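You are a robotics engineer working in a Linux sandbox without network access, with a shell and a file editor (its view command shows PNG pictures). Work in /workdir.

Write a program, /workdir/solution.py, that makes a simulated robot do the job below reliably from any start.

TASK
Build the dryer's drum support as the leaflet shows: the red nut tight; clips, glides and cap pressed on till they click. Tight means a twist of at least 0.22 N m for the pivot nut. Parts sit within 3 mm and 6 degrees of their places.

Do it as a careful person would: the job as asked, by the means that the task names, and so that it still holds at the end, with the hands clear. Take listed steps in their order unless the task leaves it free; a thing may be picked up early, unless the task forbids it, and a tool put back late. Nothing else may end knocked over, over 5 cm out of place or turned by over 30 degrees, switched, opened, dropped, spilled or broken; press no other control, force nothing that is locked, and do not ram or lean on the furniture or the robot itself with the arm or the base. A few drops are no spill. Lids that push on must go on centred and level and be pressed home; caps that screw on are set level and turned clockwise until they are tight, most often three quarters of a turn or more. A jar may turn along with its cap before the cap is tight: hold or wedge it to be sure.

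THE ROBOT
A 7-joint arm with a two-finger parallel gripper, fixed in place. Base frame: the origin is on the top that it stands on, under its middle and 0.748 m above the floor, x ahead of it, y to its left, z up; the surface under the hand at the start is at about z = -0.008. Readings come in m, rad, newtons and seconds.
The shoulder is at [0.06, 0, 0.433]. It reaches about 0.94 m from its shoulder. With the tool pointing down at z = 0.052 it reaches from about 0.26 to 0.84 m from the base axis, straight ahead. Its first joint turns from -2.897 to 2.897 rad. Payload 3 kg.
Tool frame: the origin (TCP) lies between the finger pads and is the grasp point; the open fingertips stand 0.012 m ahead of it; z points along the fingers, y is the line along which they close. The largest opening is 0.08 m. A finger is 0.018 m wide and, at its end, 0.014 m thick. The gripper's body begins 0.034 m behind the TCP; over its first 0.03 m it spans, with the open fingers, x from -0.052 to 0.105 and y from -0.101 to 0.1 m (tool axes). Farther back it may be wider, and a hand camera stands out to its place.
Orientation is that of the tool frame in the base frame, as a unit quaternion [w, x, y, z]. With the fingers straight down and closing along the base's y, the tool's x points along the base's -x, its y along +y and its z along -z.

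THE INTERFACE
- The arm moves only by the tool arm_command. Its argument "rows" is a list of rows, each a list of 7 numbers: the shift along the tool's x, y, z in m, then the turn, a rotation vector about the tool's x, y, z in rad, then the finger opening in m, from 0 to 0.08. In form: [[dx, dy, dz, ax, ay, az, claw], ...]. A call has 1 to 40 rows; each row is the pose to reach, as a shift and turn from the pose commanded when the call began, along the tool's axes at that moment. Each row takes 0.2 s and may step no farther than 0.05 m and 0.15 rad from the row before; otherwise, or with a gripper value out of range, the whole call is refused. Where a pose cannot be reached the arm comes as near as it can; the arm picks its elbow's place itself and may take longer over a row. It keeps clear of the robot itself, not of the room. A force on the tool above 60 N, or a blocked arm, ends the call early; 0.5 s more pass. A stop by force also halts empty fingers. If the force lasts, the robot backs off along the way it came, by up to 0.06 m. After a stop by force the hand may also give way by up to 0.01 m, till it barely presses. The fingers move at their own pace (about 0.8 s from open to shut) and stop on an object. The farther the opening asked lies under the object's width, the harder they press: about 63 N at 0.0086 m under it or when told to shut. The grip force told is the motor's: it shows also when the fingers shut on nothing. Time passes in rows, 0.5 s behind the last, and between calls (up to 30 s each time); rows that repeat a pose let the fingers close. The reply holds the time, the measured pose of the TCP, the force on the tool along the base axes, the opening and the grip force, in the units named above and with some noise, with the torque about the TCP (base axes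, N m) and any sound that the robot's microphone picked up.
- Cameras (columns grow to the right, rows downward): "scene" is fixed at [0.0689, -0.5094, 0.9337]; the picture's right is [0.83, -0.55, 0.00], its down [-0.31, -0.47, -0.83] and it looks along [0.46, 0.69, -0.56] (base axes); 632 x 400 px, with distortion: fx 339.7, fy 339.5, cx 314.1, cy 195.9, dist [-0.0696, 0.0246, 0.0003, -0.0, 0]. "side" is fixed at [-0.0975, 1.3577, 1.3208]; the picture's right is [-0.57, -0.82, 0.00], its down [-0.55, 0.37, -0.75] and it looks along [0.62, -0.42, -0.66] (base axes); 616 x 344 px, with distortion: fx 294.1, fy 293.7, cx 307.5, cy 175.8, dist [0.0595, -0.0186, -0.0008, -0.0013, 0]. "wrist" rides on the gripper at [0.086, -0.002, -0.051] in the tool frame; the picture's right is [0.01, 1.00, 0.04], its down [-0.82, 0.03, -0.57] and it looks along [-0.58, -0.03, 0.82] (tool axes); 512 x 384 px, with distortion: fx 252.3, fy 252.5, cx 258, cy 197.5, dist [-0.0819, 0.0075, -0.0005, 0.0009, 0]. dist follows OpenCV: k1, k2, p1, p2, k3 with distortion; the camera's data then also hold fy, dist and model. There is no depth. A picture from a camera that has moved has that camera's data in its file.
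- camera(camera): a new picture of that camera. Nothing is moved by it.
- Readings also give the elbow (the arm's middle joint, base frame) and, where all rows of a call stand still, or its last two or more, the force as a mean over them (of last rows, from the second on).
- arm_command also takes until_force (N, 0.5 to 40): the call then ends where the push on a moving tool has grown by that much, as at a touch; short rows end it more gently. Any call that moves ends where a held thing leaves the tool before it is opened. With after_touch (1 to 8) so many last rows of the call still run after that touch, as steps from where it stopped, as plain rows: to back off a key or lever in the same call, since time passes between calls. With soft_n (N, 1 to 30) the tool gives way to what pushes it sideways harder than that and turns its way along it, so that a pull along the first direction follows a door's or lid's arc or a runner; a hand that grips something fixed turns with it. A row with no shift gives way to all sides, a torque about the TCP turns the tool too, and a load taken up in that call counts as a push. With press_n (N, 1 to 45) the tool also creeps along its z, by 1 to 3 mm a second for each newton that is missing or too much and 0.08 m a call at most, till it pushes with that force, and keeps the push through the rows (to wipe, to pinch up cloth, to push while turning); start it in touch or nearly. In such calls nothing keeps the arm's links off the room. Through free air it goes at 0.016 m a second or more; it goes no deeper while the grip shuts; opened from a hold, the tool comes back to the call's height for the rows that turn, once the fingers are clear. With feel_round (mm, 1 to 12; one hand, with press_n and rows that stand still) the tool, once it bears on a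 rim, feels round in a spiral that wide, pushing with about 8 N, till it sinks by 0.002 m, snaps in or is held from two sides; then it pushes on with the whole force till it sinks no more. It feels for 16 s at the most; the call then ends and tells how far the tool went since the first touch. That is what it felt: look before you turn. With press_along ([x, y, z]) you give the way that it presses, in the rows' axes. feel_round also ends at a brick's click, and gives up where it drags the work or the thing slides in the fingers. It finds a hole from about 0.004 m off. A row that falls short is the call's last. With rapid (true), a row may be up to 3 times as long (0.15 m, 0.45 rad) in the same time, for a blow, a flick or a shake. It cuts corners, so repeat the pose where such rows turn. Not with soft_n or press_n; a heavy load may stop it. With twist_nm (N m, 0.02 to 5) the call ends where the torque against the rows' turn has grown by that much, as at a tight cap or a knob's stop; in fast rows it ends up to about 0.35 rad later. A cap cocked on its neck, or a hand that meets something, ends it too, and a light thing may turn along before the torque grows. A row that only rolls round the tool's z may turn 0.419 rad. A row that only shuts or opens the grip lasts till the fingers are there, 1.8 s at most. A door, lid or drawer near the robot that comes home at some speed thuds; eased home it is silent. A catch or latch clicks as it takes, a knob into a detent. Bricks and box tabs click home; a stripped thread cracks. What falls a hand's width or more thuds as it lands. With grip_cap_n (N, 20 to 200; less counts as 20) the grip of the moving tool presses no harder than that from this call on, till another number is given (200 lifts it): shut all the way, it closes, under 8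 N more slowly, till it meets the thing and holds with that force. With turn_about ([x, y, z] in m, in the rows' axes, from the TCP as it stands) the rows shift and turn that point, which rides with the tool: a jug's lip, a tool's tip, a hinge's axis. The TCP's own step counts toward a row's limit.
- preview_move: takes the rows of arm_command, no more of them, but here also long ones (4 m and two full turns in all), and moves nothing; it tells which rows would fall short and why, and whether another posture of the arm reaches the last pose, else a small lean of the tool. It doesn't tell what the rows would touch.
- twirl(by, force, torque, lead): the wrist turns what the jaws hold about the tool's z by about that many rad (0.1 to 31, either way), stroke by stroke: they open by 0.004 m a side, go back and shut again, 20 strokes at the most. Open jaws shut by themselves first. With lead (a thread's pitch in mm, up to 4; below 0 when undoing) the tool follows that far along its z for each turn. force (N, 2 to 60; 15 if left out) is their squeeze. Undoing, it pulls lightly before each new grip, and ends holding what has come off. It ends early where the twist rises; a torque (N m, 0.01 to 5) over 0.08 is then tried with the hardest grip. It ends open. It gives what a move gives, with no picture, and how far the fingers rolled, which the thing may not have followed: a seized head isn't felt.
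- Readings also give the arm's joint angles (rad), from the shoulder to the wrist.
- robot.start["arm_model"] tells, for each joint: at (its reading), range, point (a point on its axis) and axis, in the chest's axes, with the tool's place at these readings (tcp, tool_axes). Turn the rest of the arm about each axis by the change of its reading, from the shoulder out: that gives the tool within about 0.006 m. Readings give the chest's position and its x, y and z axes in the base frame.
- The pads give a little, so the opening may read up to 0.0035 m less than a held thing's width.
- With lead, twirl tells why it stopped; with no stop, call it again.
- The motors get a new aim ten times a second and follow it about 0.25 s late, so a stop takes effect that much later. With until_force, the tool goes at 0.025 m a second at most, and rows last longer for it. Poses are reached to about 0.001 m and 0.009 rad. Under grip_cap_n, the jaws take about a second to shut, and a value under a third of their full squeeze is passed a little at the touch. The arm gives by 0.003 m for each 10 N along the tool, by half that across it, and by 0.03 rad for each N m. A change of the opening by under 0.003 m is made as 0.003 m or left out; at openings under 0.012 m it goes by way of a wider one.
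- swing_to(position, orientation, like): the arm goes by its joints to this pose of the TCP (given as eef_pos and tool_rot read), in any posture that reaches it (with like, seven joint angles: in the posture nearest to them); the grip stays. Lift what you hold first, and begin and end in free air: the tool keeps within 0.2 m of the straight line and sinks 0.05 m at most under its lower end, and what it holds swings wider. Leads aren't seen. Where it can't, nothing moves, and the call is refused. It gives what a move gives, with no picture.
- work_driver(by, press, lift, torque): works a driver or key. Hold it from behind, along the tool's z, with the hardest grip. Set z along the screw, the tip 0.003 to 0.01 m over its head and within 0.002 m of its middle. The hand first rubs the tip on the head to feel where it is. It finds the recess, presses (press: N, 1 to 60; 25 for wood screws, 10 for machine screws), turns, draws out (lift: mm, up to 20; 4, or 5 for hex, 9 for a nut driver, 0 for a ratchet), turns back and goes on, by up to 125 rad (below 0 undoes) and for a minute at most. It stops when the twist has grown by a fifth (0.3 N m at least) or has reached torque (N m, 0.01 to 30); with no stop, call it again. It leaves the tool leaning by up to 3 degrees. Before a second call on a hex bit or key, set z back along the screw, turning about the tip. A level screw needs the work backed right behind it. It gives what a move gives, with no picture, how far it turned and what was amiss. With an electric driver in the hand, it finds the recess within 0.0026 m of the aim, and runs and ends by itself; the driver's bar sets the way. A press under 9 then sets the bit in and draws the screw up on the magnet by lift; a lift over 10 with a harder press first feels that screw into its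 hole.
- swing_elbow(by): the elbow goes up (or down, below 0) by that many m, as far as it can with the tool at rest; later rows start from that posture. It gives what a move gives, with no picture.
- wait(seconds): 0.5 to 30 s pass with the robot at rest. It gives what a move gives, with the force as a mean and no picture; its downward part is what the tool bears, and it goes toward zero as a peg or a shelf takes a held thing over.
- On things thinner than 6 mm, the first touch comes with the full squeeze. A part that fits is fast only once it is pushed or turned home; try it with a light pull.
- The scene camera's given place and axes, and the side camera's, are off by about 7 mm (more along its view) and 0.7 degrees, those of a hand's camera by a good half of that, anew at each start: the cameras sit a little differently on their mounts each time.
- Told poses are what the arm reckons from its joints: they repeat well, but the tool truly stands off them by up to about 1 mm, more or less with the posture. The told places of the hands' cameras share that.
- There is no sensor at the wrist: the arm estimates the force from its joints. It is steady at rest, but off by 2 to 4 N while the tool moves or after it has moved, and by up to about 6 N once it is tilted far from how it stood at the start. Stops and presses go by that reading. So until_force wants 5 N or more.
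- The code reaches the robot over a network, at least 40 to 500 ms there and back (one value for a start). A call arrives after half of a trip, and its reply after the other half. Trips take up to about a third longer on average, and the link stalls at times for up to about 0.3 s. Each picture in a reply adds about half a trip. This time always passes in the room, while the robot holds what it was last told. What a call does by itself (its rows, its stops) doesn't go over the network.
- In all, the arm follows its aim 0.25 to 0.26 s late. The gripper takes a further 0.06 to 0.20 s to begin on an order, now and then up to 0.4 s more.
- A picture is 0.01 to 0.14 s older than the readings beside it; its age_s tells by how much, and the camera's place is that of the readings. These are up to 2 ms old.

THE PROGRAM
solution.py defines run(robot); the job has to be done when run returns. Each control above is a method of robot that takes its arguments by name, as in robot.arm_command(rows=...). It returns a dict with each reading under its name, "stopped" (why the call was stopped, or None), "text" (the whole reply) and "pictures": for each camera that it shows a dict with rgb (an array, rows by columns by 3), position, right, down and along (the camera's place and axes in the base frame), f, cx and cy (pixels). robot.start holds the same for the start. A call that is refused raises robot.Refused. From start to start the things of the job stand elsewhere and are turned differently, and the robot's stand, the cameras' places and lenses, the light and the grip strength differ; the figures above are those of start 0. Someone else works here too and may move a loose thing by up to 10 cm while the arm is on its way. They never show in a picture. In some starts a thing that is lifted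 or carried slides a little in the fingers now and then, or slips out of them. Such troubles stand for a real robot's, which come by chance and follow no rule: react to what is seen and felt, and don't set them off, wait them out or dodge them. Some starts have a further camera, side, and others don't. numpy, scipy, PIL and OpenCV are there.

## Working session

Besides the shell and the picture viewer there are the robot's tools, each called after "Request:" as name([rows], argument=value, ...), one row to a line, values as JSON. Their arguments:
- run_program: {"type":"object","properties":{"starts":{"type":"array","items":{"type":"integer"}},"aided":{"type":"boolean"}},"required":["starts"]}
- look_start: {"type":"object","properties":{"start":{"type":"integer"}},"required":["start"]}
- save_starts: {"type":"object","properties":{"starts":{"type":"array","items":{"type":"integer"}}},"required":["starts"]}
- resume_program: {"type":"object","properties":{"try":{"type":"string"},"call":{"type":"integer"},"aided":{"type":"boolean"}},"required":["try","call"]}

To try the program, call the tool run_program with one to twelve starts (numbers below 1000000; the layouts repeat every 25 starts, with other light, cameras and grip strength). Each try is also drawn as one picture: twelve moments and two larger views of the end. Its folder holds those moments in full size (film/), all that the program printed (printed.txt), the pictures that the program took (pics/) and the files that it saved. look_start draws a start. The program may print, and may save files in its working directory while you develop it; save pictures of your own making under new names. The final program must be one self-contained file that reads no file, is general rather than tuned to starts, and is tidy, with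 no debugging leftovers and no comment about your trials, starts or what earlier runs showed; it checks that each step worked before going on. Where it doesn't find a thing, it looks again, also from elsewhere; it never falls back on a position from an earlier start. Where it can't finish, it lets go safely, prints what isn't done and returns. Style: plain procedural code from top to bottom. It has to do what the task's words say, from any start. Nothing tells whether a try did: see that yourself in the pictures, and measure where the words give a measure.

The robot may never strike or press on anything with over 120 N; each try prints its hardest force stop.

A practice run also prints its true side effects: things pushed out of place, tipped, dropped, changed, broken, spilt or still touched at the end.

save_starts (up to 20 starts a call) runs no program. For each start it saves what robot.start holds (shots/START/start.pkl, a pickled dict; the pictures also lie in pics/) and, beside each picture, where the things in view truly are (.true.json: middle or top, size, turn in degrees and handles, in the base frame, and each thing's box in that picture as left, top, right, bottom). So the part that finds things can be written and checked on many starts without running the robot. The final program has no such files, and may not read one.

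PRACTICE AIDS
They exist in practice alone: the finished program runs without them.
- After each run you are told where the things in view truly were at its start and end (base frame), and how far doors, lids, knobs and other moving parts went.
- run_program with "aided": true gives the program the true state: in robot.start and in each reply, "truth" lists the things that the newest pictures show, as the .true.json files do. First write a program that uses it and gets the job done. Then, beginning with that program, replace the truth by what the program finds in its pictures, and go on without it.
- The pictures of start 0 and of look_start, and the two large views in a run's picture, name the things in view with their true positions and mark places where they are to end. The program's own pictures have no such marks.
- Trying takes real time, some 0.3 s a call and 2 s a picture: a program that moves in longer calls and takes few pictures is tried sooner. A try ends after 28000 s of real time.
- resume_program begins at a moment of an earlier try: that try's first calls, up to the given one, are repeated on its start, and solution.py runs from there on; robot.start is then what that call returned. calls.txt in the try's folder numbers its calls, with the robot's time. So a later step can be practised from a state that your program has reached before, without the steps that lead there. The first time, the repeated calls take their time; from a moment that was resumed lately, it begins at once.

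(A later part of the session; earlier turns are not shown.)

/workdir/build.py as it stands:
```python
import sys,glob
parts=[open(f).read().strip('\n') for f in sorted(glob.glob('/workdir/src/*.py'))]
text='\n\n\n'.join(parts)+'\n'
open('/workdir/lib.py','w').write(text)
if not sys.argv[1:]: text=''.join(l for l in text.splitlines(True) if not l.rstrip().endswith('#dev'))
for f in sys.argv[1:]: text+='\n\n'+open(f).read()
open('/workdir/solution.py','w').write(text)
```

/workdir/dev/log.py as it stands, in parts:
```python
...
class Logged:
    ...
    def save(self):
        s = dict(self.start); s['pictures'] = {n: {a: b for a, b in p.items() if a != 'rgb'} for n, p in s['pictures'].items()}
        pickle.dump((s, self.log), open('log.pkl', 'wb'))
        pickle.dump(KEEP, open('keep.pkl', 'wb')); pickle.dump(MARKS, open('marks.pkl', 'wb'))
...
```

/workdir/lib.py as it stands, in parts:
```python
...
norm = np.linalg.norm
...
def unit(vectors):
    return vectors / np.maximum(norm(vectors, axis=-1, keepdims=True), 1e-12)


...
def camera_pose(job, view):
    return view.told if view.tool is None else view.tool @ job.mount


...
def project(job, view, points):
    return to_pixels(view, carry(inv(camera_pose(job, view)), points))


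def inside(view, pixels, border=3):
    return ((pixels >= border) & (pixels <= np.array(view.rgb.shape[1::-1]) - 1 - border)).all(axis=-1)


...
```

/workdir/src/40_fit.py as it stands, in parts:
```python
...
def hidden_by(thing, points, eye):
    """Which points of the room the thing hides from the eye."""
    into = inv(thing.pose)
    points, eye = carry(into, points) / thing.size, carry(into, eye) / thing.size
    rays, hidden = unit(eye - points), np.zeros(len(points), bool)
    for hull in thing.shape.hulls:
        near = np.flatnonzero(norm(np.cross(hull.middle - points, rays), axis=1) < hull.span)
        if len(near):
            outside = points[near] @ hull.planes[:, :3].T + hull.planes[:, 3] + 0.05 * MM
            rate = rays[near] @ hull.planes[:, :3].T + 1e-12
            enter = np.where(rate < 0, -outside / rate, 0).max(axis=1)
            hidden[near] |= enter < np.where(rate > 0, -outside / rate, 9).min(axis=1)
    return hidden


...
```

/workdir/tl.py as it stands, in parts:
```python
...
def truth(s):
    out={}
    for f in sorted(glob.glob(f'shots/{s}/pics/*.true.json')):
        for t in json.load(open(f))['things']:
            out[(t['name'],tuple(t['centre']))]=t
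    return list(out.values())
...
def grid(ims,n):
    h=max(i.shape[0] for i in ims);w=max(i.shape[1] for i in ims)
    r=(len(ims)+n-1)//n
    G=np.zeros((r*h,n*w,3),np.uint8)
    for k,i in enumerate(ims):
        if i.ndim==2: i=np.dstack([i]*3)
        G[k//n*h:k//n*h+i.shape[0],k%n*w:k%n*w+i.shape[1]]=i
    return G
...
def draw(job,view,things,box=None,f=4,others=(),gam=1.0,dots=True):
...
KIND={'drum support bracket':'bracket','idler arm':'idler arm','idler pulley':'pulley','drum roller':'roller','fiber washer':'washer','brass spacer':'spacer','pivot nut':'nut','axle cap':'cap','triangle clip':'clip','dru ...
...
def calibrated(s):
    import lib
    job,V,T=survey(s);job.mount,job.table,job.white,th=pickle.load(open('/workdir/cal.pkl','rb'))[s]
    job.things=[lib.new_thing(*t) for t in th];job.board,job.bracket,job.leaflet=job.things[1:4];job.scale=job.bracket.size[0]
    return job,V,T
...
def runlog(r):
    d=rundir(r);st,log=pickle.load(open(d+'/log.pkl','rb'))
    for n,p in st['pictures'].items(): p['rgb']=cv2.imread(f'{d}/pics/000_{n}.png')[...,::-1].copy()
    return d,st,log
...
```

```bash
cd /workdir && cat src/70_handle.py src/80_job.py dev/log.py tl.py k1.py k2.py g1.py both.sh; ls runs dev
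```

```text
# ---------------------------------------------------------------- handling parts

PRESSED = ("glide", "clip", "cap")


def nearest_alike(kind, pose, like):
    """The pose, turned as the part's symmetry allows to come nearest to another."""
    if len(ALIKE[kind]) > 3:
        return pose @ turned(Z * heading((inv(pose) @ like)[:3, 0]))
    return min(pose @ ALIKE[kind], key=lambda one: norm(turn_of(inv(one) @ like)))


def go_to(job, access):
    if not swing(job, access.joints, access.start):
        job.failed.append(access.joints)
        raise Setback("the arm found no free way")


def look_in_hand(job, view):
    """Finds how the held part sits in the fingers."""
    part = job.held
    part.pose = view.tool @ job.in_hand
    fit(job, [part], [view], [freedom(0.02, 0.03, 0.001, 0.0002)], (7, 5, 3, 2, 1.5))
    keep(job, "hand", view, [part], inv(view.tool) @ part.pose @ inv(job.in_hand))  #dev
    job.in_hand = inv(view.tool) @ part.pose


def take(job, part, access):
    """Grips a part and lifts it."""
    if abs(job.gap - access.gap) > MM:
        move(job, grip=access.gap, rest=1)
    go_to(job, access)
    view, planned = take_view(job), part.pose
    fit(job, [part], [view], [resting(part, 0.005, 0.05, 0.003, 0.0005)], (6, 4, 3, 2, 1.5), job.things)
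    keep(job, "pre", view, [part], inv(planned) @ part.pose)  #dev
    if likeness(job, part, [view]) < 0.4:
        raise Setback(f"the {part.kind} is no longer where it was")
    tool = part.pose @ inv(planned) @ access.tool
    if move(job, tool @ shifted(-Z * 0.035), tool, step=0.01, until_force=10)["stopped"]:
        if norm(job.tool[:3, 3] - tool[:3, 3]) > 0.004:
            raise Setback(f"the hand met something on its way to the {part.kind}")
    tell("at", inv(tool) @ job.tool)  #dev
    move(job, grip=0, rest=2)
    job.held, job.in_hand, part.gripped = part, inv(job.tool) @ part.pose, True
    if abs(job.gap - access.width + 0.001) > 0.005:
        raise Setback(f"the fingers did not close on the {part.kind}")
    move(job, shifted(Z * 0.012) @ job.tool @ shifted(-Z * 0.01), access.start, step=0.015)
    look_in_hand(job, take_view(job))


def let_go(job, gap, away):
    """Opens the fingers and draws the hand back."""
    part = job.held
    part.pose, part.gripped, job.held = job.tool @ job.in_hand, False, None
    move(job, grip=gap, rest=2)
    move(job, away)


def free_spots(job, part):
    """Level places within easy reach that have room all round, the best first."""
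    spots = flat_grid(job.board.pose @ shifted(Z * 0.025), 0.46, 0.22, 0.02).reshape(-1, 3)
    spots = spots[[abs(board_edge(job, spot)[0]) > part.shape.radius + 0.025 for spot in spots]]
    obstacles = obstacles_of(job, [job.board])[1:]
    room = clearance(obstacles, spots[:, None] - Z * 0.01, enough=0.1) - part.shape.radius
    above = clearance(obstacles, spots[:, None] + Z * 0.05, enough=0.14)
    out = norm((spots - job.arm.shoulder)[:, :2], axis=1)
    costs = (8 * np.maximum(0, np.abs(out - 0.5) - 0.12) - 30 * np.minimum(room, 0.06) - 15 * above
             + norm(spots - job.tool[:3, 3], axis=1))
    return spots[room > 0.02][np.argsort(costs[room > 0.02])][:12:4]


def put_down(job):
    """Sets the held part down at a free spot, as nearly upright as the hand can lean."""
    part, obstacles = job.held, obstacles_of(job)
    hanging = pointing_down(0) @ job.in_hand
    axis, angle = unit(np.cross(hanging[:3, 2], Z)), angle_between(hanging[:3, 2], Z)
    for turn, spot in product(np.append(np.arange(min(angle, 0.9), 0, -0.08), 0), free_spots(job, part)):
        pose = laid(job, part.kind, turned(axis * turn) @ hanging, spot).pose
        tips = carry(pose @ inv(job.in_hand), finger_points(min(OPEN, job.gap + 0.012)))
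        lift = max(0.0, (ground(job, tips) - tips[:, 2]).max() + MM)
        tools = shifted(spot + Z * lift) @ turns_about_z(16) @ shifted(-spot) @ pose @ inv(job.in_hand)
        access = best_access(job, tools, shifted(Z * APPROACH) @ tools, [min(OPEN, job.gap + 0.012)], obstacles)
        if access and access.cost < 2:
            break
    else:
        raise Setback(f"there is no room to put the {part.kind} down")
    print("   down", np.degrees([angle, turn]).round(), spot.round(3), round(lift, 4))  #dev
    go_to(job, access)
    move(job, access.tool, step=0.01, until_force=7)
    let_go(job, access.gap, access.start)


def refit_bracket(job, view):
    """Fits the bracket to a close view; what sits on it goes along."""
    before = job.bracket.pose
    fit(job, [job.bracket], [view], [freedom(0.003, 0.01, 0.002, 0.0005)], (6, 4, 3, 2, 1.5), job.things)
    for part in job.things:
        if part.seat:
            part.pose = job.bracket.pose @ inv(before) @ part.pose
    keep(job, "bracket", view, [job.bracket], inv(before) @ job.bracket.pose)  #dev


def push(job, force, rows=8, **options):
    """Presses along the bracket's posts."""
    along = -job.tool[:3, :3].T @ job.bracket.pose[:3, 2]
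    return move(job, rest=rows, press_n=force, press_along=along.tolist(), **options)


def set_in(job, seat, access):
    part, post = job.held, seat.post * job.scale
    go_to(job, access)
    view = take_view(job)
    look_in_hand(job, view)
    refit_bracket(job, view)
    home = nearest_alike(part.kind, seat_pose(job, seat), part.pose)

    def tool_at(height):
        return home @ shifted(Z * height) @ inv(job.in_hand)

    def height():
        tell("off", inv(home) @ job.tool @ job.in_hand)  #dev
        return (inv(home) @ job.tool @ job.in_hand)[2, 3]

    move(job, tool_at(post + 0.012), tool_at(post + 0.004), step=0.006)
    height()  #dev
    lowest = LET_DROP.get(part.kind, -0.001)
    move(job, tool_at(post + 0.002), tool_at(lowest), step=0.004, until_force=7)
    if part.kind in PRESSED:
        height()  #dev
        if "heard" not in push(job, 30, feel_round=3)["text"]:
            height()  #dev
            push(job, 45)
            push(job, 2, 5)
    elif part.kind == "nut":
        height()  #dev
        push(job, 8, feel_round=3)
        for _ in range(5):
            height()  #dev
            reply = note(job, job.robot.twirl(by=25, force=20, torque=0.35, lead=1.25))
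            if reply["stopped"]:
                break
    elif height() > lowest + 0.005:
        push(job, 8, feel_round=3)
    height()  #dev
    let_go(job, access.gap, shifted(home[:3, 2] * 0.055) @ job.tool)
    view, part.pose, part.seat = take_view(job), home, seat
    refit_bracket(job, view)
    fit(job, [part], [view], [freedom(0.02, 0.03, 0.001, 0.002)], (6, 4, 3, 2, 1.5), job.things)
    keep(job, "after", view, [part], inv(nearest_alike(part.kind, seat_pose(job, seat), part.pose)) @ part.pose)  #dev
# ---------------------------------------------------------------- the job

def put_on(job, seat):
    for _ in range(5):
        try:
            loose = [thing for thing in job.things if thing.kind == seat.kind and not thing.seat]
            part = look_closely(job, min(loose, key=lambda thing: norm(thing.pose[:3, 3] - job.tool[:3, 3])))
            access = plan_taking(job, part, seat)
            print("   plan", *access.why)  #dev
            take(job, part, access)
            onward = access.direct and seat_access(job, part, seat, job.in_hand, access.width)
            if onward:
                return set_in(job, seat, onward)
            put_down(job)
        except Setback as setback:
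            print(setback)
            if job.held:
                let_go(job, min(OPEN, job.gap + 0.012), shifted(Z * 0.05) @ job.tool)
            else:
                move(job, shifted(Z * 0.05) @ job.tool)


def run(robot):
    robot = Logged(robot)  #dev
    job = new_job(robot)
    try:
        survey(job)
        for seat in SEATS:
            mark(job, seat)  #dev
            put_on(job, seat)
    finally:  #dev
        robot.save()  #dev
import pickle, time, re as _re
class Logged:
    def __init__(self, robot):
        self.r = robot; self.start = robot.start; self.Refused = robot.Refused; self.log = []; self.n = 0
        self.truth = robot.start.get('truth'); self.loud = True
    def __getattr__(self, name):
        def call(**k):
            self.n += 1
            try: r = getattr(self.r, name)(**k)
            except self.Refused as e:
                self.log.append((name, k, str(e))); print('#', self.n, name, 'REFUSED', e); raise
            if 'truth' in r: self.truth = r['truth']
            c = dict(r); c['pictures'] = {n: {a: b for a, b in p.items() if a != 'rgb'} for n, p in (r.get('pictures') or {}).items()}
            self.log.append((name, k, c))
            if name != 'camera' and (name != 'swing_to' or r['stopped']) and self.loud:
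                t = ' | '.join(l for l in r['text'].split('\n') if l and not _re.match('mean force|time_s|eef_pos|tool_rot|wrist_|finger_gap|grip_force|joint|elbow|chest', l))
                o = {a: b for a, b in k.items() if a not in ('rows', 'like', 'position', 'orientation')}
                if t or 'press_n' in o or r.get('finger_gap') != self.__dict__.get('g'): self.g = r.get('finger_gap'); o.pop('press_along', 0); print('#', self.n, name[:5], *o.values(), *([r['wrist_force'], r['finger_gap'], r['grip_force']] if 'eef_pos' in r else []), t.replace('the force on the tool changed by as much as was asked; the commanded pose now lies on the row\'s line, as far along as the tool got','TOUCH')[:400])
            return r
        return call
    def save(self):
        s = dict(self.start); s['pictures'] = {n: {a: b for a, b in p.items() if a != 'rgb'} for n, p in s['pictures'].items()}
        pickle.dump((s, self.log), open('log.pkl', 'wb'))
        pickle.dump(KEEP, open('keep.pkl', 'wb')); pickle.dump(MARKS, open('marks.pkl', 'wb'))
KEEP = []; MARKS = []
def tell(tag, d, *more):
    print('  ', tag, *(f'{x:.1f}' for x in d[:3, 3] * 1e3), '|', *(f'{x:.1f}' for x in np.degrees(turn_of(d))), *more)
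def keep(job, tag, v, th, d):
    KEEP.append((tag, job.robot.n, v.tool, v.gap, job.mount, [(t.kind, t.pose, t.size) for t in th]))
    tell(f'{tag}@{job.robot.n}', d, f'm{edge_match(job, th[0], [v], job.things):.2f}')
def mark(job, seat):
    print('=====', seat.kind, 'call', job.robot.n, 'cpu', round(time.process_time()))
    MARKS.append((job.robot.n, job.mount, job.table, job.white, job.scale, [(t.kind, t.pose, t.size, [k for k, x in enumerate(SEATS) if x is t.seat]) for t in job.things]))
import pickle,json,glob,numpy as np,cv2
def truth(s):
    out={}
    for f in sorted(glob.glob(f'shots/{s}/pics/*.true.json')):
        for t in json.load(open(f))['things']:
            out[(t['name'],tuple(t['centre']))]=t
    return list(out.values())
def start(s): return pickle.load(open(f'shots/{s}/start.pkl','rb'))
def grid(ims,n):
    h=max(i.shape[0] for i in ims);w=max(i.shape[1] for i in ims)
    r=(len(ims)+n-1)//n
    G=np.zeros((r*h,n*w,3),np.uint8)
    for k,i in enumerate(ims):
        if i.ndim==2: i=np.dstack([i]*3)
        G[k//n*h:k//n*h+i.shape[0],k%n*w:k%n*w+i.shape[1]]=i
    return G
def save(n,im): cv2.imwrite('/workdir/v/'+n+'.png',im[...,::-1] if im.ndim==3 else im)
def proj(c,P):
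    P=np.asarray(P,float);Rc=np.array([c['right'],c['down'],c['along']])
    X=(P-c['position'])@Rc.T
    x=X[...,0]/X[...,2];y=X[...,1]/X[...,2];r=x*x+y*y;k1,k2,p1,p2,_=c['dist'];g=1+k1*r+k2*r*r
    return np.stack([c['f']*(x*g+2*p1*x*y+p2*(r+2*x*x))+c['cx'],c['fy']*(y*g+p1*(r+2*y*y)+2*p2*x*y)+c['cy']],-1)
def draw(job,view,things,box=None,f=4,others=(),gam=1.0,dots=True):
    import lib
    if box is None:
        p=np.vstack([lib.project(job,view,lib.carry(t.pose,t.shape.corners*t.size)) for t in things]);c=(p.min(0)+p.max(0))/2;h=(p.max(0)-p.min(0)).max()/2*1.15+4
        box=(c[0]-h,c[1]-h,c[0]+h,c[1]+h)
    if f>20: f=f/(box[2]-box[0])
    M=np.array([[f,0,-box[0]*f],[0,f,-box[1]*f]])
    im=cv2.warpAffine((255*(view.rgb/255.)**gam).astype(np.uint8),M,(int(round((box[2]-box[0])*f)),int(round((box[3]-box[1])*f))),flags=cv2.INTER_CUBIC)
    for t in things if dots else []:
        for p in lib.seen_edges(job,view,t,others).pixels:
            q=np.rint((p-box[:2])*f).astype(int)
            if 0<=q[0]<im.shape[1] and 0<=q[1]<im.shape[0]: im[q[1],q[0]]=(0,255,255) if t.kind not in('bracket','leaflet','basket','glide','pulley') else (255,0,0)
    return im
def survey(s):
    import lib
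    st,log,T=pickle.load(open(sorted(glob.glob(f'/workdir/runs/*start{s}/survey.pkl'))[-1],'rb'))
    return lib.new_job(lib.Record(start=st)),log,T
KIND={'drum support bracket':'bracket','idler arm':'idler arm','idler pulley':'pulley','drum roller':'roller','fiber washer':'washer','brass spacer':'spacer','pivot nut':'nut','axle cap':'cap','triangle clip':'clip','drum glide':'glide','green work board':'board','drum support leaflet':'leaflet'}
SV=[100,101,102,103,104,105,106,107,109,110,112,113,114,119,120,121]
def calibrated(s):
    import lib
    job,V,T=survey(s);job.mount,job.table,job.white,th=pickle.load(open('/workdir/cal.pkl','rb'))[s]
    job.things=[lib.new_thing(*t) for t in th];job.board,job.bracket,job.leaflet=job.things[1:4];job.scale=job.bracket.size[0]
    return job,V,T
def rundir(r):
    return r if '/' in str(r) else sorted(glob.glob(f'/workdir/runs/*{r}'))[-1]
def runlog(r):
    d=rundir(r);st,log=pickle.load(open(d+'/log.pkl','rb'))
    for n,p in st['pictures'].items(): p['rgb']=cv2.imread(f'{d}/pics/000_{n}.png')[...,::-1].copy()
    return d,st,log
def picture(d,log,n):
    p=dict(log[n-1][2]['pictures']['wrist']);p['rgb']=cv2.imread(sorted(glob.glob(d+'/pics/*_wrist.png'),key=lambda f:int(f.split('/')[-1].split('_')[0]))[sum(l[0]=='camera' for l in log[:n])])[...,::-1].copy();return p
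def kept(r):
    import lib
    d,st,log=runlog(r);job=lib.new_job(lib.Record(start=st));out=[]
    for tag,n,tool,gap,mount,th in pickle.load(open(d+'/keep.pkl','rb')):
        job.mount=mount;job.gap=gap
        out.append((tag,n,lib.make_view(job,picture(d,log,n),True),[lib.new_thing(*t) for t in th]))
    return job,out
from m0 import *
import sys
job,K=kept(sys.argv[1]);ims=[]
for tag,n,v,th in K:
    if len(sys.argv)>2 and not any(a in(tag,th[0].kind,str(n)) for a in sys.argv[2:]): continue
    c=project(job,v,middle_of(th[0]));h=max(60,np.ptp(project(job,v,carry(th[0].pose,th[0].shape.corners)),axis=0).max()*.7)
    im=draw(job,v,th,np.array((c[0]-h,c[1]-h,c[0]+h,c[1]+h)),f=460,others=th,gam=.8)[::-1,::-1].copy()
    cv2.putText(im,f'{n} {tag}',(5,20),0,.6,(255,255,0),2);ims.append(im)
save('a',grid(ims,4))
from m0 import *
import sys
job,K=kept(sys.argv[1])
for tag,n,v,th in K:
    if n==int(sys.argv[2]):
        im=draw(job,v,th,np.array((0,0,512,384)),f=3.5,others=th,gam=.8)
        m=(im==(255,0,0)).all(2)|(im==(0,255,255)).all(2);im[cv2.dilate(m.astype(np.uint8),np.ones((2,2)))>0]=(255,0,0)
        save('a',im[::-1,::-1])
from p1 import *
import os
for s in [int(a) for a in sys.argv[1:]] or SV:
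    job,V,T=calibrated(s);t0=time.time()
    if not os.path.exists(f'/tmp/parts{s}.pkl'):
        job.things.append(find_basket(job,V[:7]))
        P=find_parts(job,[x.kind for x in SEATS],V[3:],job.board.pose,.52,.38)
        pickle.dump([(t.kind,t.pose,t.size) for t in job.things[4:]],open(f'/tmp/parts{s}.pkl','wb'))
    else: job.things+=[new_thing(*t) for t in pickle.load(open(f'/tmp/parts{s}.pkl','rb'))];P=[t for t in job.things if t.kind in COLOURS]
    out=[];t1=time.time()
    for p in P:
        t,d=near(T,middle_of(p));e=np.degrees(np.arccos(np.clip(p.pose[2,2],-1,1)))-t['tilt']
        if KIND.get(t['name'])!=p.kind or d>.005 or abs(e)>5: out.append(f'[{p.kind} {d:.3f} {e:.0f}]')
        t2=time.time()
        try:
            a=plan_taking(job,p,[x for x in SEATS if x.kind==p.kind][0])
            if a.cost>1.8: out.append(f'{p.kind}'+(f'({t["tilt"]})' if t['tilt'] else '')+' '+' '.join(map(str,a.why))+(f' {time.time()-t2:.0f}s' if time.time()-t2>3 else '')+';')
        except Setback: out.append(f'{p.kind} NONE {p.pose[:2,3].round(2)} {t["tilt"]} {time.time()-t2:.0f}s;')
    print(s,len(P),*out,round(t1-t0),round(time.time()-t1))
export OMP_NUM_THREADS=1 OPENBLAS_NUM_THREADS=1
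python3 $1 100 101 102 103 104 105 106 107 > /tmp/a 2>&1 & python3 $1 109 110 112 113 114 119 120 121 > /tmp/b 2>&1; wait; cat /tmp/a /tmp/b
dev:
log.py
phys0.py
survey0.py

runs:
003_start0
004_start25
005_start100
005_start101
005_start102
005_start103
006_start104
006_start105
006_start106
006_start107
006_start109
006_start110
006_start112
006_start113
006_start114
006_start119
006_start120
006_start121
007_start0
008_start0
009_start106
```

```bash
cd /workdir && ls runs/009_start106 runs/009_start106/film && python3 k1.py 009_start106 washer clip 38 && grep -n "@" runs/009_start106/printed.txt | sed -n '28,52p'
```

```text
runs/009_start106:
calls.txt
film
film.png
keep.pkl
log.pkl
marks.pkl
pics
printed.txt
solution.py

runs/009_start106/film:
00_0s.png
01_27s.png
02_66s.png
03_94s.png
04_121s.png
05_173s.png
06_220s.png
07_275s.png
08_340s.png
09_402s.png
10_511s.png
11_718s.png
87:   bracket@112 -0.3 0.5 -0.0 | -0.0 -0.1 -0.1 m0.87
93:   bracket@117 -0.0 -0.2 -0.5 | 0.0 -0.1 0.0 m0.82
94:   after@117 0.2 -0.7 0.7 | -0.0 -0.0 -0.0 m0.90
100:   pre@124 0.4 -0.0 0.3 | 0.0 -0.0 0.7 m0.87
103:   hand@128 -0.3 0.1 0.5 | -0.0 0.0 -0.3 m0.78
104:   hand@131 -0.1 -0.0 0.1 | -0.0 -0.2 -0.4 m0.75
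105:   bracket@131 0.6 -0.1 0.2 | -0.2 0.0 -0.1 m0.72
111:   bracket@136 0.2 0.4 0.0 | -0.0 0.1 -0.1 m0.71
112:   after@136 0.4 0.3 1.3 | -0.3 -0.0 -0.0 m0.89
117:   pre@141 0.4 0.7 0.2 | 0.1 0.0 -0.0 m0.85
120:   hand@145 -0.1 -0.1 0.0 | -0.1 -0.1 0.0 m0.81
121:   hand@147 -0.0 -0.0 0.0 | 0.1 0.1 0.0 m0.82
122:   bracket@147 -0.8 -0.2 0.2 | -0.0 -0.1 0.2 m0.80
129:   bracket@153 -0.0 0.2 -0.2 | 0.1 -0.1 0.0 m0.82
130:   after@153 -0.5 0.1 0.4 | -0.0 -0.0 -0.0 m0.84
135:   pre@158 0.3 0.2 0.3 | -0.0 -0.1 -0.0 m0.94
139:   hand@162 0.8 -1.1 0.0 | 0.2 0.1 -0.0 m0.26
140:   hand@165 0.6 -0.7 0.0 | -0.1 0.8 0.0 m0.00
141:   bracket@165 0.7 -0.3 0.3 | -0.1 0.1 -0.0 m0.79
148:   bracket@171 0.0 -0.2 0.0 | -0.1 0.1 0.0 m0.82
149:   after@171 -0.0 -0.0 0.0 | -0.0 0.0 0.0 m0.00
154:   pre@176 -0.3 0.1 0.6 | 0.0 0.1 1.5 m0.83
157:   hand@180 -0.2 0.2 -0.2 | -0.4 -0.9 -0.5 m0.83
158:   hand@183 0.3 0.0 -0.1 | -0.0 -0.3 -0.2 m0.85
159:   bracket@183 -1.0 0.0 -0.2 | 0.0 -0.1 0.1 m0.86
```

View /workdir/v/a.png

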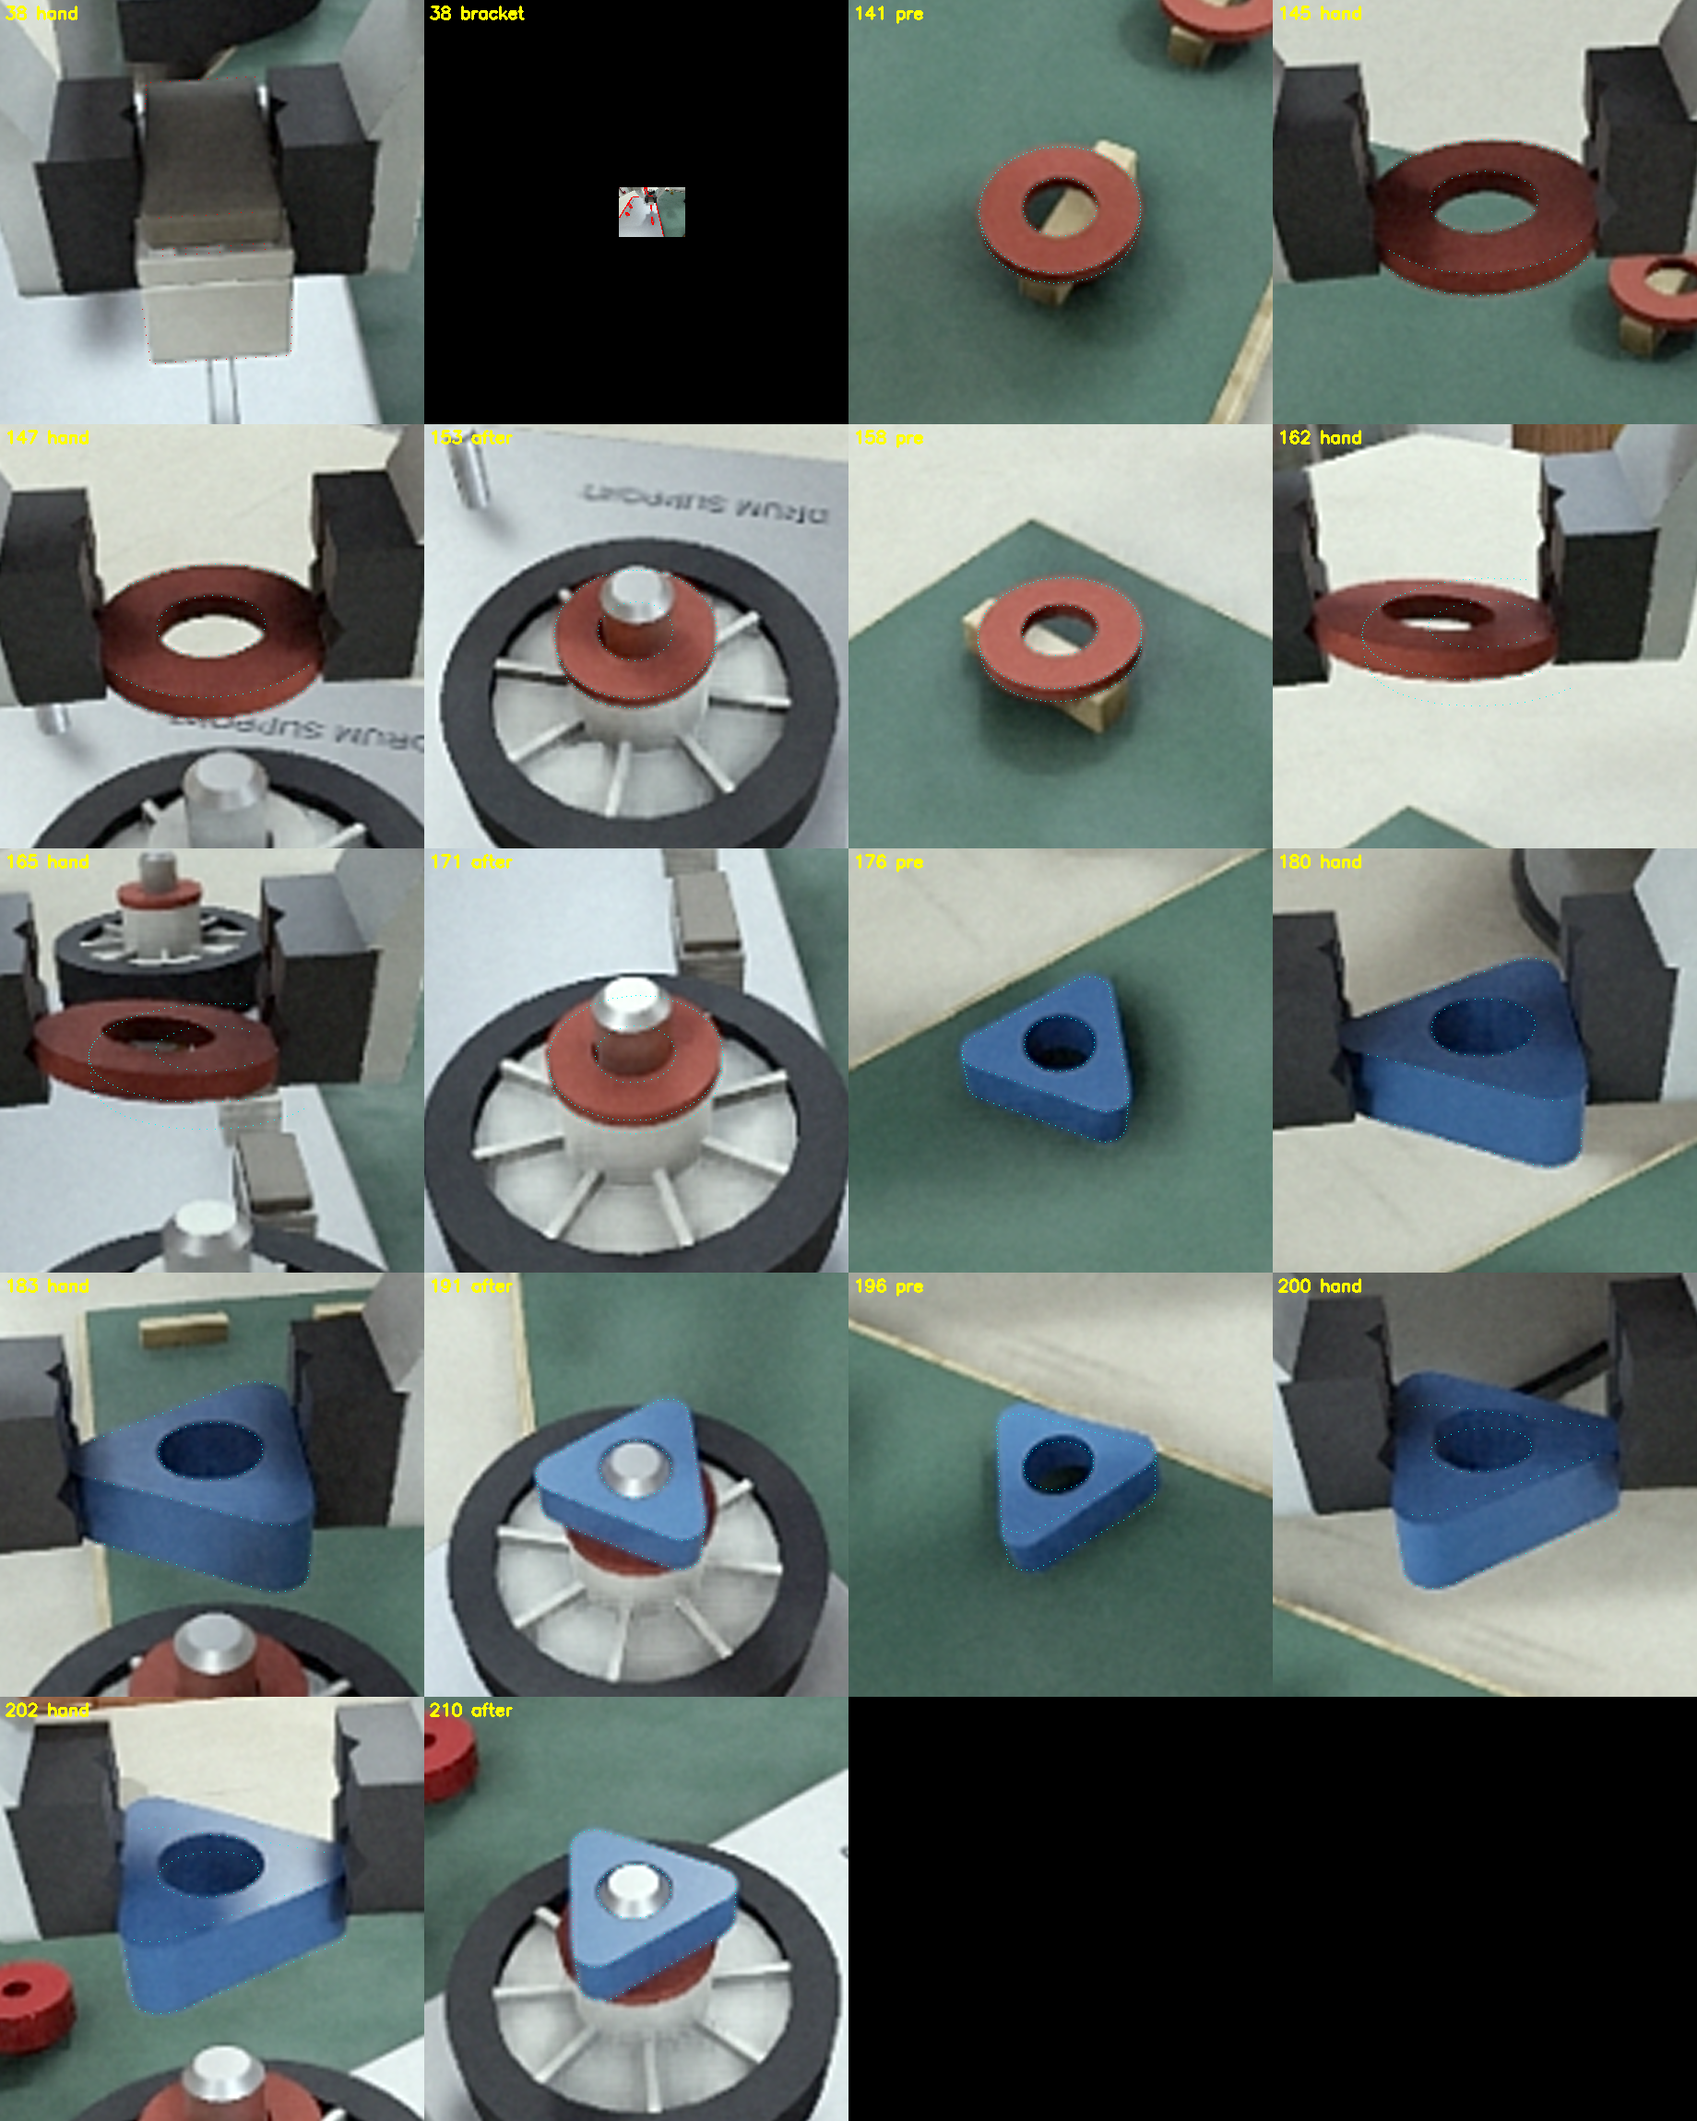

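View /workdir/runs/009_start106/film.png

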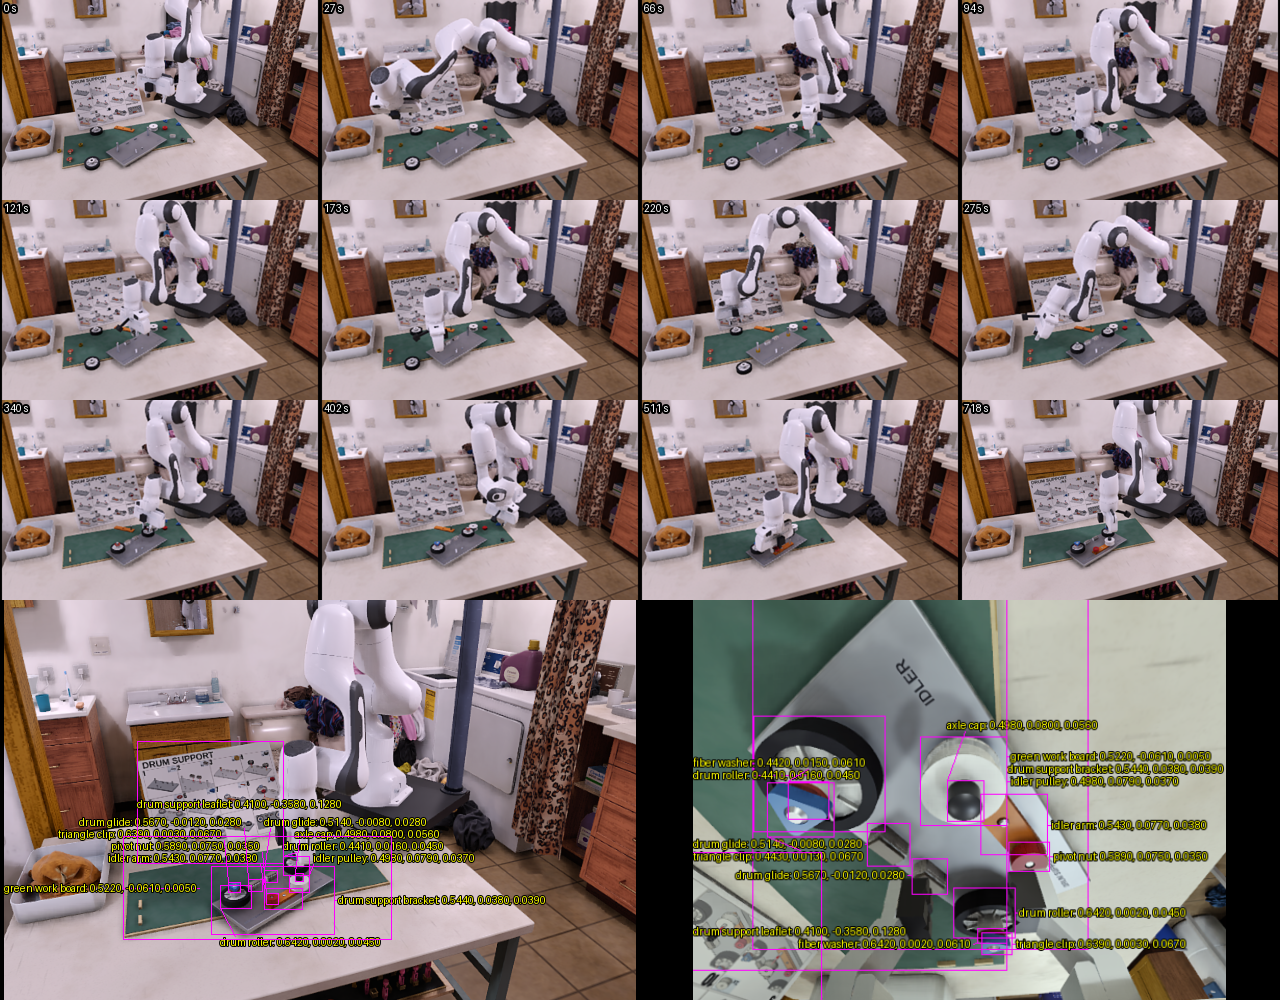

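```bash
cd /workdir && sed -n '130,150p' runs/009_start106/printed.txt | cut -c1-260; python3 - <<'E'
from tl import *
d,st,log=runlog('009_start106')
for n in range(156,163):
    l=log[n-1]; print(n,l[0],{k:v for k,v in l[1].items() if k not in('rows',)}, np.round(l[1].get('rows',[[0]])[-1],4), l[2].get('eef_pos'),l[2].get('tool_rot'),l[2].get('joint angles'),l[2].get('stopped'), l[2].get('time_s'))
E
```

```text
   after@153 -0.5 0.1 0.4 | -0.0 -0.0 -0.0 m0.84
===== washer call 153 cpu 29
   closely washer 1 [ 0.8285 -0.1316  0.0145] [-0.  0.  1.] 0.93 0.93
   plan 0.4 0.1 0.1 -10
# 156 arm_c [-0.4, 1.3, -0.4] 0.0426 0.1 
   pre@158 0.3 0.2 0.3 | -0.0 -0.1 -0.0 m0.94
   at -0.4 0.1 0.1 | 0.1 0.3 -0.1
# 160 arm_c [-3.9, 5.3, 1.3] 0.0254 37.3 
# 161 arm_c [-1.3, -1.4, -0.2] 0.0253 37.9 
   hand@162 0.8 -1.1 0.0 | 0.2 0.1 -0.0 m0.26
   hand@165 0.6 -0.7 0.0 | -0.1 0.8 0.0 m0.00
   bracket@165 0.7 -0.3 0.3 | -0.1 0.1 -0.0 m0.79
   off 0.5 0.6 17.0 | 0.1 0.2 0.1
# 167 arm_c 7 [-1.1, 0.4, 0.9] 0.0253 37.9 stopped in row 3: TOUCH
   off 0.1 -0.8 14.1 | -0.3 -0.3 0.0
# 168 arm_c 8 3 [-1.8, 0.2, 0.1] 0.0253 38.3 the tool went since the first touch: [-0.001, -0.0047, -0.0138] | stopped in row 8: it sank and bears again, or is held from two sides; the commanded pose is now the measured one
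   off 0.9 -5.8 0.3 | -0.7 -0.6 0.3
# 169 arm_c [-1.6, 0.0, 0.1] 0.0382 0.0 
   bracket@171 0.0 -0.2 0.0 | -0.1 0.1 0.0 m0.82
   after@171 -0.0 -0.0 0.0 | -0.0 0.0 0.0 m0.00
===== clip call 171 cpu 29
156 arm_command {} [0.     0.     0.     0.     0.     0.     0.0426] [0.7887, -0.119, 0.0958] [0.058, 0.933, -0.185, 0.302] [0.08, 1.042, -0.29, 1.688, -0.136, -0.161, -2.601] None 306.9
157 swing_to {'position': [0.8205981194754561, -0.13370338638097554, 0.07687266467869974], 'orientation': [0.08640747948196491, -0.13023438318269726, 0.9876449036163516, 0.011414783714284863], 'like': [-0.22979649283595777, 1.1715738376411637, 0.06563615948328248, 1.1855881918703877, 0.03129508433851618, 0.629698421329375, -0.4949901049307192]} [0] [0.8206, -0.1343, 0.077] [0.087, -0.129, 0.988, 0.013] [-0.232, 1.171, 0.068, 1.187, 0.037, 0.628, -0.497] None 310.8
158 camera {'camera': 'wrist'} [0] None None None None None
159 arm_command {'until_force': 10} [-0.0007  0.0002  0.0551  0.0037  0.0008 -0.0008  0.0426] [0.8305, -0.1308, 0.0229] [0.085, -0.131, 0.988, 0.01] [-0.211, 1.367, 0.058, 0.96, 0.028, 0.66, -0.489] None 314.3
160 arm_command {} [0. 0. 0. 0. 0. 0. 0.] [0.8305, -0.1269, 0.0228] [0.086, -0.133, 0.987, 0.011] [-0.209, 1.363, 0.061, 0.969, 0.028, 0.653, -0.49] None 315.9
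161 arm_command {} [ 0.0018 -0.004  -0.0552 -0.0002 -0.0009  0.0057  0.    ] [0.8201, -0.1377, 0.0768] [0.086, -0.126, 0.988, 0.01] [-0.232, 1.171, 0.061, 1.183, 0.033, 0.632, -0.492] None 317.8
162 camera {'camera': 'wrist'} [0] None None None None None
```

```bash
cd /workdir
python3 - <<'E'
import re
p='/workdir/src/40_fit.py';s=open(p).read()
s=s.replace("""    rays, hidden = unit(eye - points), np.zeros(len(points), bool)
""","""    rays, far, hidden = unit(eye - points), norm(eye - points, axis=1), np.zeros(len(points), bool)
""")
s=s.replace("np.where(rate > 0, -outside / rate, 9).min(axis=1)","np.where(rate > 0, -outside / rate, far[near, None]).min(axis=1)")
open(p,'w').write(s)
E
python3 build.py dev/log.py; cat g2.py p1.py m0.py; python3 - <<'E'
from tl import *
for s in range(25):
    T=truth(s);o=[]
    for t in T:
        if KIND.get(t['name']) in('board','leaflet','bracket',None): continue
        x,y,z=t['centre'];dx=max(x-.147,-.2-x);dy=max(y-.22,-.13-y);d=np.hypot(max(dx,0),max(dy,0))+min(max(dx,dy),0)
        if d<.07:o.append(f"{KIND[t['name']]}({x},{y},{z}) {d*1e3:.0f}")
    if o:print(s,*o)
E
```

```text
from p1 import *
def scene(s):
    job,V,T=calibrated(s);job.things+=[new_thing(*t) for t in pickle.load(open(f'/tmp/parts{s}.pkl','rb'))];return job,V,T
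if __name__=='__main__':
  job,V,T=scene(int(sys.argv[1]))
  p=min(job.things[5:],key=lambda t:norm(t.pose[:2,3]-np.array(sys.argv[2:4],float)))
  print(p.kind,p.pose[:3,3],[ (t.kind,round(min(distance_to(o,p.pose[:3,3]) for o in obstacles_of(job,others(job.things,[t]))[1:]),3)) for t in job.things if t is not p and (t in job.things[:0] or norm(t.pose[:3,3]-p.pose[:3,3])<.3)])
  for g in grips_of(p,[float(a) for a in sys.argv[4:]]):
    tools=p.pose@symmetries(p.kind)@g.pose;ob=obstacles_of(job,[p])
    print('lean',g.lean,g.cost)
    print(' yaw ',*[f'{np.degrees(heading(t[:,0])):4.0f}' for t in tools])
    print(' fing',*[f'{c*1e3:4.0f}' for c in clearance(ob,swept(tools,finger_points(g.width+.008)))])
    print(' hand',*[f'{c*1e3:4.0f}' for c in clearance(ob,swept(tools,job.hand))])
    i,J=postures(job.arm,tools);L=link_clearance(job,ob,J) if len(i) else []
    print(' link',*[f'{L[i==k].max()*1e3:4.0f}' if k in i else '   -' for k in range(len(tools))])
from m0 import *
import time,sys
def near(T,p):
    t=min([t for t in T if 'size' in t and 'board' not in t['name'] and 'bracket' not in t['name']],key=lambda t:norm(np.array(t['centre'])[:2]-p[:2]));return t,norm(np.array(t['centre'])[:2]-p[:2])
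if __name__=='__main__':
  for s in SV:
    job,V,T=calibrated(s);t0=time.time()
    job.things.append(find_basket(job,V[:7]));U=V[3:]
    plan=make_plans(job,U,job.board.pose,.5,.36);t1=time.time();out=[]
    for kind in COLOURS:
        sp=np.array([p for p in spots_of(job,kind,*plan)[:20] if not is_taken(job,p)])
        tt=[t for t in T if KIND.get(t['name'])==kind]
        r=[]
        for t in tt:
            d=norm(sp[:,:2]-t['centre'][:2],axis=1);k=np.argmin(d);r.append(f'{k}:{d[k]*1e3:.0f}')
        out.append(kind[:4]+' '+','.join(r))
        job.things+=[t for t in things_of(T) if t.kind==kind]
    print(s,' '.join(out),round(t1-t0,1),round(time.time()-t1,1))
from lib import *
from tl import *
def ex0():
    job=new_job(Record(start=start(0)))
    o=pickle.load(open('runs/003_start0/ex0.pkl','rb'))
    V=[make_view(job,c['pictures']['wrist'],True) for t,r,c in o]
    for v,x in zip(V,o): v.tag=x[0]
    return job,V,truth(25)
def things_of(T):
    s=[t for t in T if 'bracket' in t['name']][0]['size'][0]/.3;out=[]
    for t in T:
        k=KIND.get(t['name'])
        if k in SHAPES and k not in('board','leaflet') and (t['tilt']==0 or k=='bracket'):
            P=shifted(t['centre'])@turned(Z*np.radians(t['yaw']))@shifted(-Z*SHAPES[k].height*s/2)
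            if k=='clip': P=P@shifted(-Y*.0033)@turned(Z*np.pi/2)
            out.append(new_thing(k,P,s));out[-1].true=P.copy()
    return out
def cal(job,V,T):
    th=things_of(T);use=[t for t in th if t.kind in('bracket','roller','pulley','nut','idler arm')]
    F=freedom(.03,.03,.002,.002,(.01,.01,.05))
    fit(job,use,V,[freedom(.03,.01,.0003,.0003)]*len(use),(10,10,8,6,4),th,freedom(.01,.01,.005,.005))
    fit(job,th,V,[F]*len(th),(4,3,2,2,1.5,1.5),th,freedom(.01,.01,.005,.005))
    return th
if __name__=='__main__':
    job,V,T=ex0();th=cal(job,V,T)
    D=inv(job.told_mount)@job.mount;print(np.degrees(turn_of(D)).round(2),(D[:3,3]*1e3).round(2))
    ims=[]
    for t in th:
        print(t.kind,((t.pose-t.true)[:3,3]*1e3).round(1),np.degrees(turn_of(inv(t.true)@t.pose)).round(1),(t.size/.97).round(3),round(edge_match(job,t,V,th),2))
    for k in SHAPES:
        if k=='bracket':continue
        t,v=min(product([t for t in th if t.kind==k],V),key=lambda x:norm(camera_pose(job,x[1])[:3,3]-x[0].pose[:3,3])+norm(project(job,x[1],x[0].pose[:3,3])-(256,192))/1000)
        ims.append(draw(job,v,[t],f=380,gam=.7))
    save('a',grid(ims,5));save('b',draw(job,V[4],[th[0]],(0,0,512,250),3.5))
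0 washer(0.187,0.198,0.01) 40 washer(0.183,0.128,0.01) 36
1 clip(0.125,0.24,-0.003) 20
2 cap(0.183,0.094,-0.001) 36 clip(0.209,-0.071,-0.005) 62 glide(0.193,0.161,0.0) 46
3 washer(0.155,0.243,0.015) 24 washer(0.164,0.177,0.015) 17
4 washer(0.201,0.212,0.01) 54 washer(0.184,0.147,0.01) 37
9 washer(0.085,0.29,0.017) 70 washer(0.1,0.229,0.017) 9
10 washer(0.174,0.217,0.017) 27 spacer(0.211,0.236,0.014) 66 washer(0.167,0.147,0.017) 20
11 washer(0.213,0.056,0.01) 66
13 clip(0.176,0.073,0.008) 29 glide(0.166,0.226,0.012) 20
15 clip(0.171,0.236,0.014) 29
16 washer(0.203,0.016,0.015) 56
17 washer(0.173,0.233,0.015) 29
19 cap(0.133,-0.143,0.017) 13 glide(0.197,-0.032,0.008) 50
20 washer(0.205,0.198,0.012) 58 washer(0.2,0.14,0.012) 53
21 washer(0.209,0.189,0.011) 62 washer(0.196,0.125,0.011) 49
22 clip(0.154,0.234,0.009) 16
23 washer(0.164,0.205,0.012) 17 washer(0.157,0.14,0.012) 10
24 washer(0.154,0.237,0.01) 18 washer(0.157,0.183,0.01) 10
```

```bash
cd /workdir && cat > h1.py <<'E'
from p1 import *
ims=[]
for s in (103,110,104):
    job,V,T=calibrated(s)
    c=np.array([.15,.17,.05])
    vs=sorted([v for v in V if inside(v,project(job,v,c),60)],key=lambda v:norm(camera_pose(job,v)[:3,3]-c))[:2]
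    for v in vs:
        p=project(job,v,c);ims.append(draw(job,v,[],np.r_[p-(130,100),p+(130,100)],f=2.2,gam=.6,dots=False))
save('a',grid(ims,3))
E
python3 h1.py
```

```text
(no output)
```

View /workdir/v/a.png

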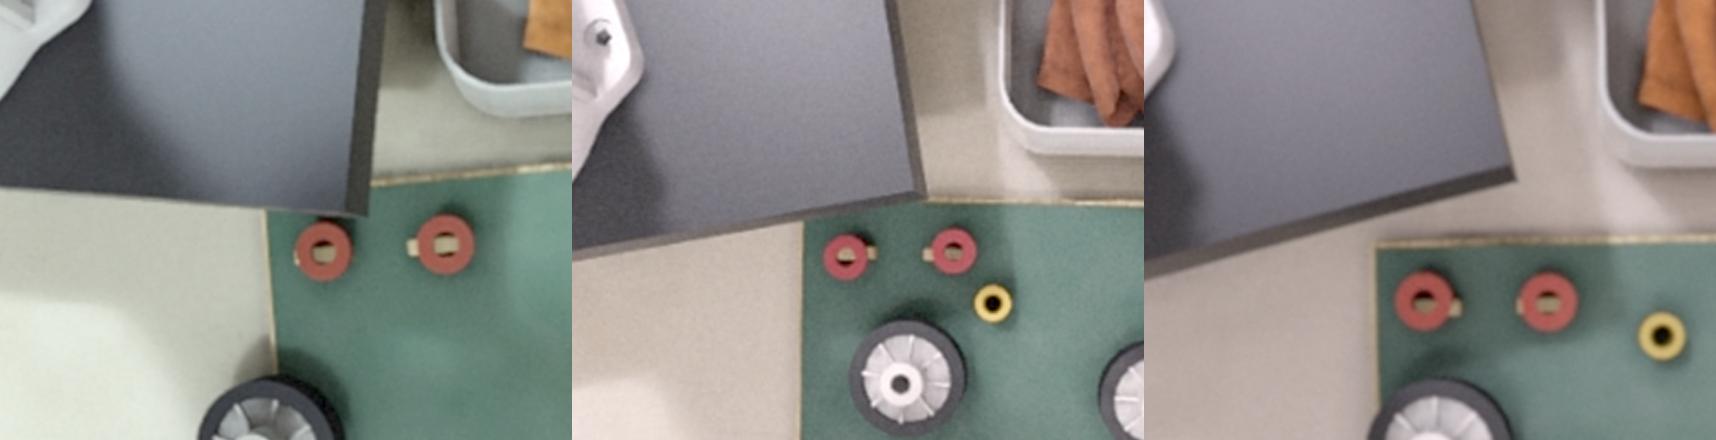

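```bash
cd /workdir && python3 - <<'E'
from p1 import *
for s in SV[:8]:
    job,V,T=calibrated(s)
    b=[t for t in truth(s-100) if 'board' in t['name']][0];b2=[t for t in T if 'board' in t['name']][0]
    print(s,b['centre'],b['size'],b['yaw'],b2['centre'],b2['size'],b2['yaw'],round(job.table,4))
print([ (t['name'],t['centre'],t['size'],t['yaw']) for t in truth(23) if t['name'] not in KIND or 'leaf' in t['name']])
print([(s,len([t for t in truth(s) if t['name'] in KIND])) for s in range(25)])
print([round([t for t in truth(s) if 'board' in t['name']][0]['centre'][2]-.0048,3) for s in range(25)])
E
```

```text
100 [0.485, 0.209, 0.0] [0.67, 0.264, 0.017] -4.0 [0.485, 0.209, 0.0] [0.67, 0.264, 0.017] -4.0 -0.0077
101 [0.507, 0.282, 0.001] [0.676, 0.263, 0.017] 175.0 [0.507, 0.282, 0.001] [0.676, 0.263, 0.017] 175.0 -0.0084Traceback (most recent call last):
  File "<stdin>", line 4, in <module>
IndexError: list index out of range
```

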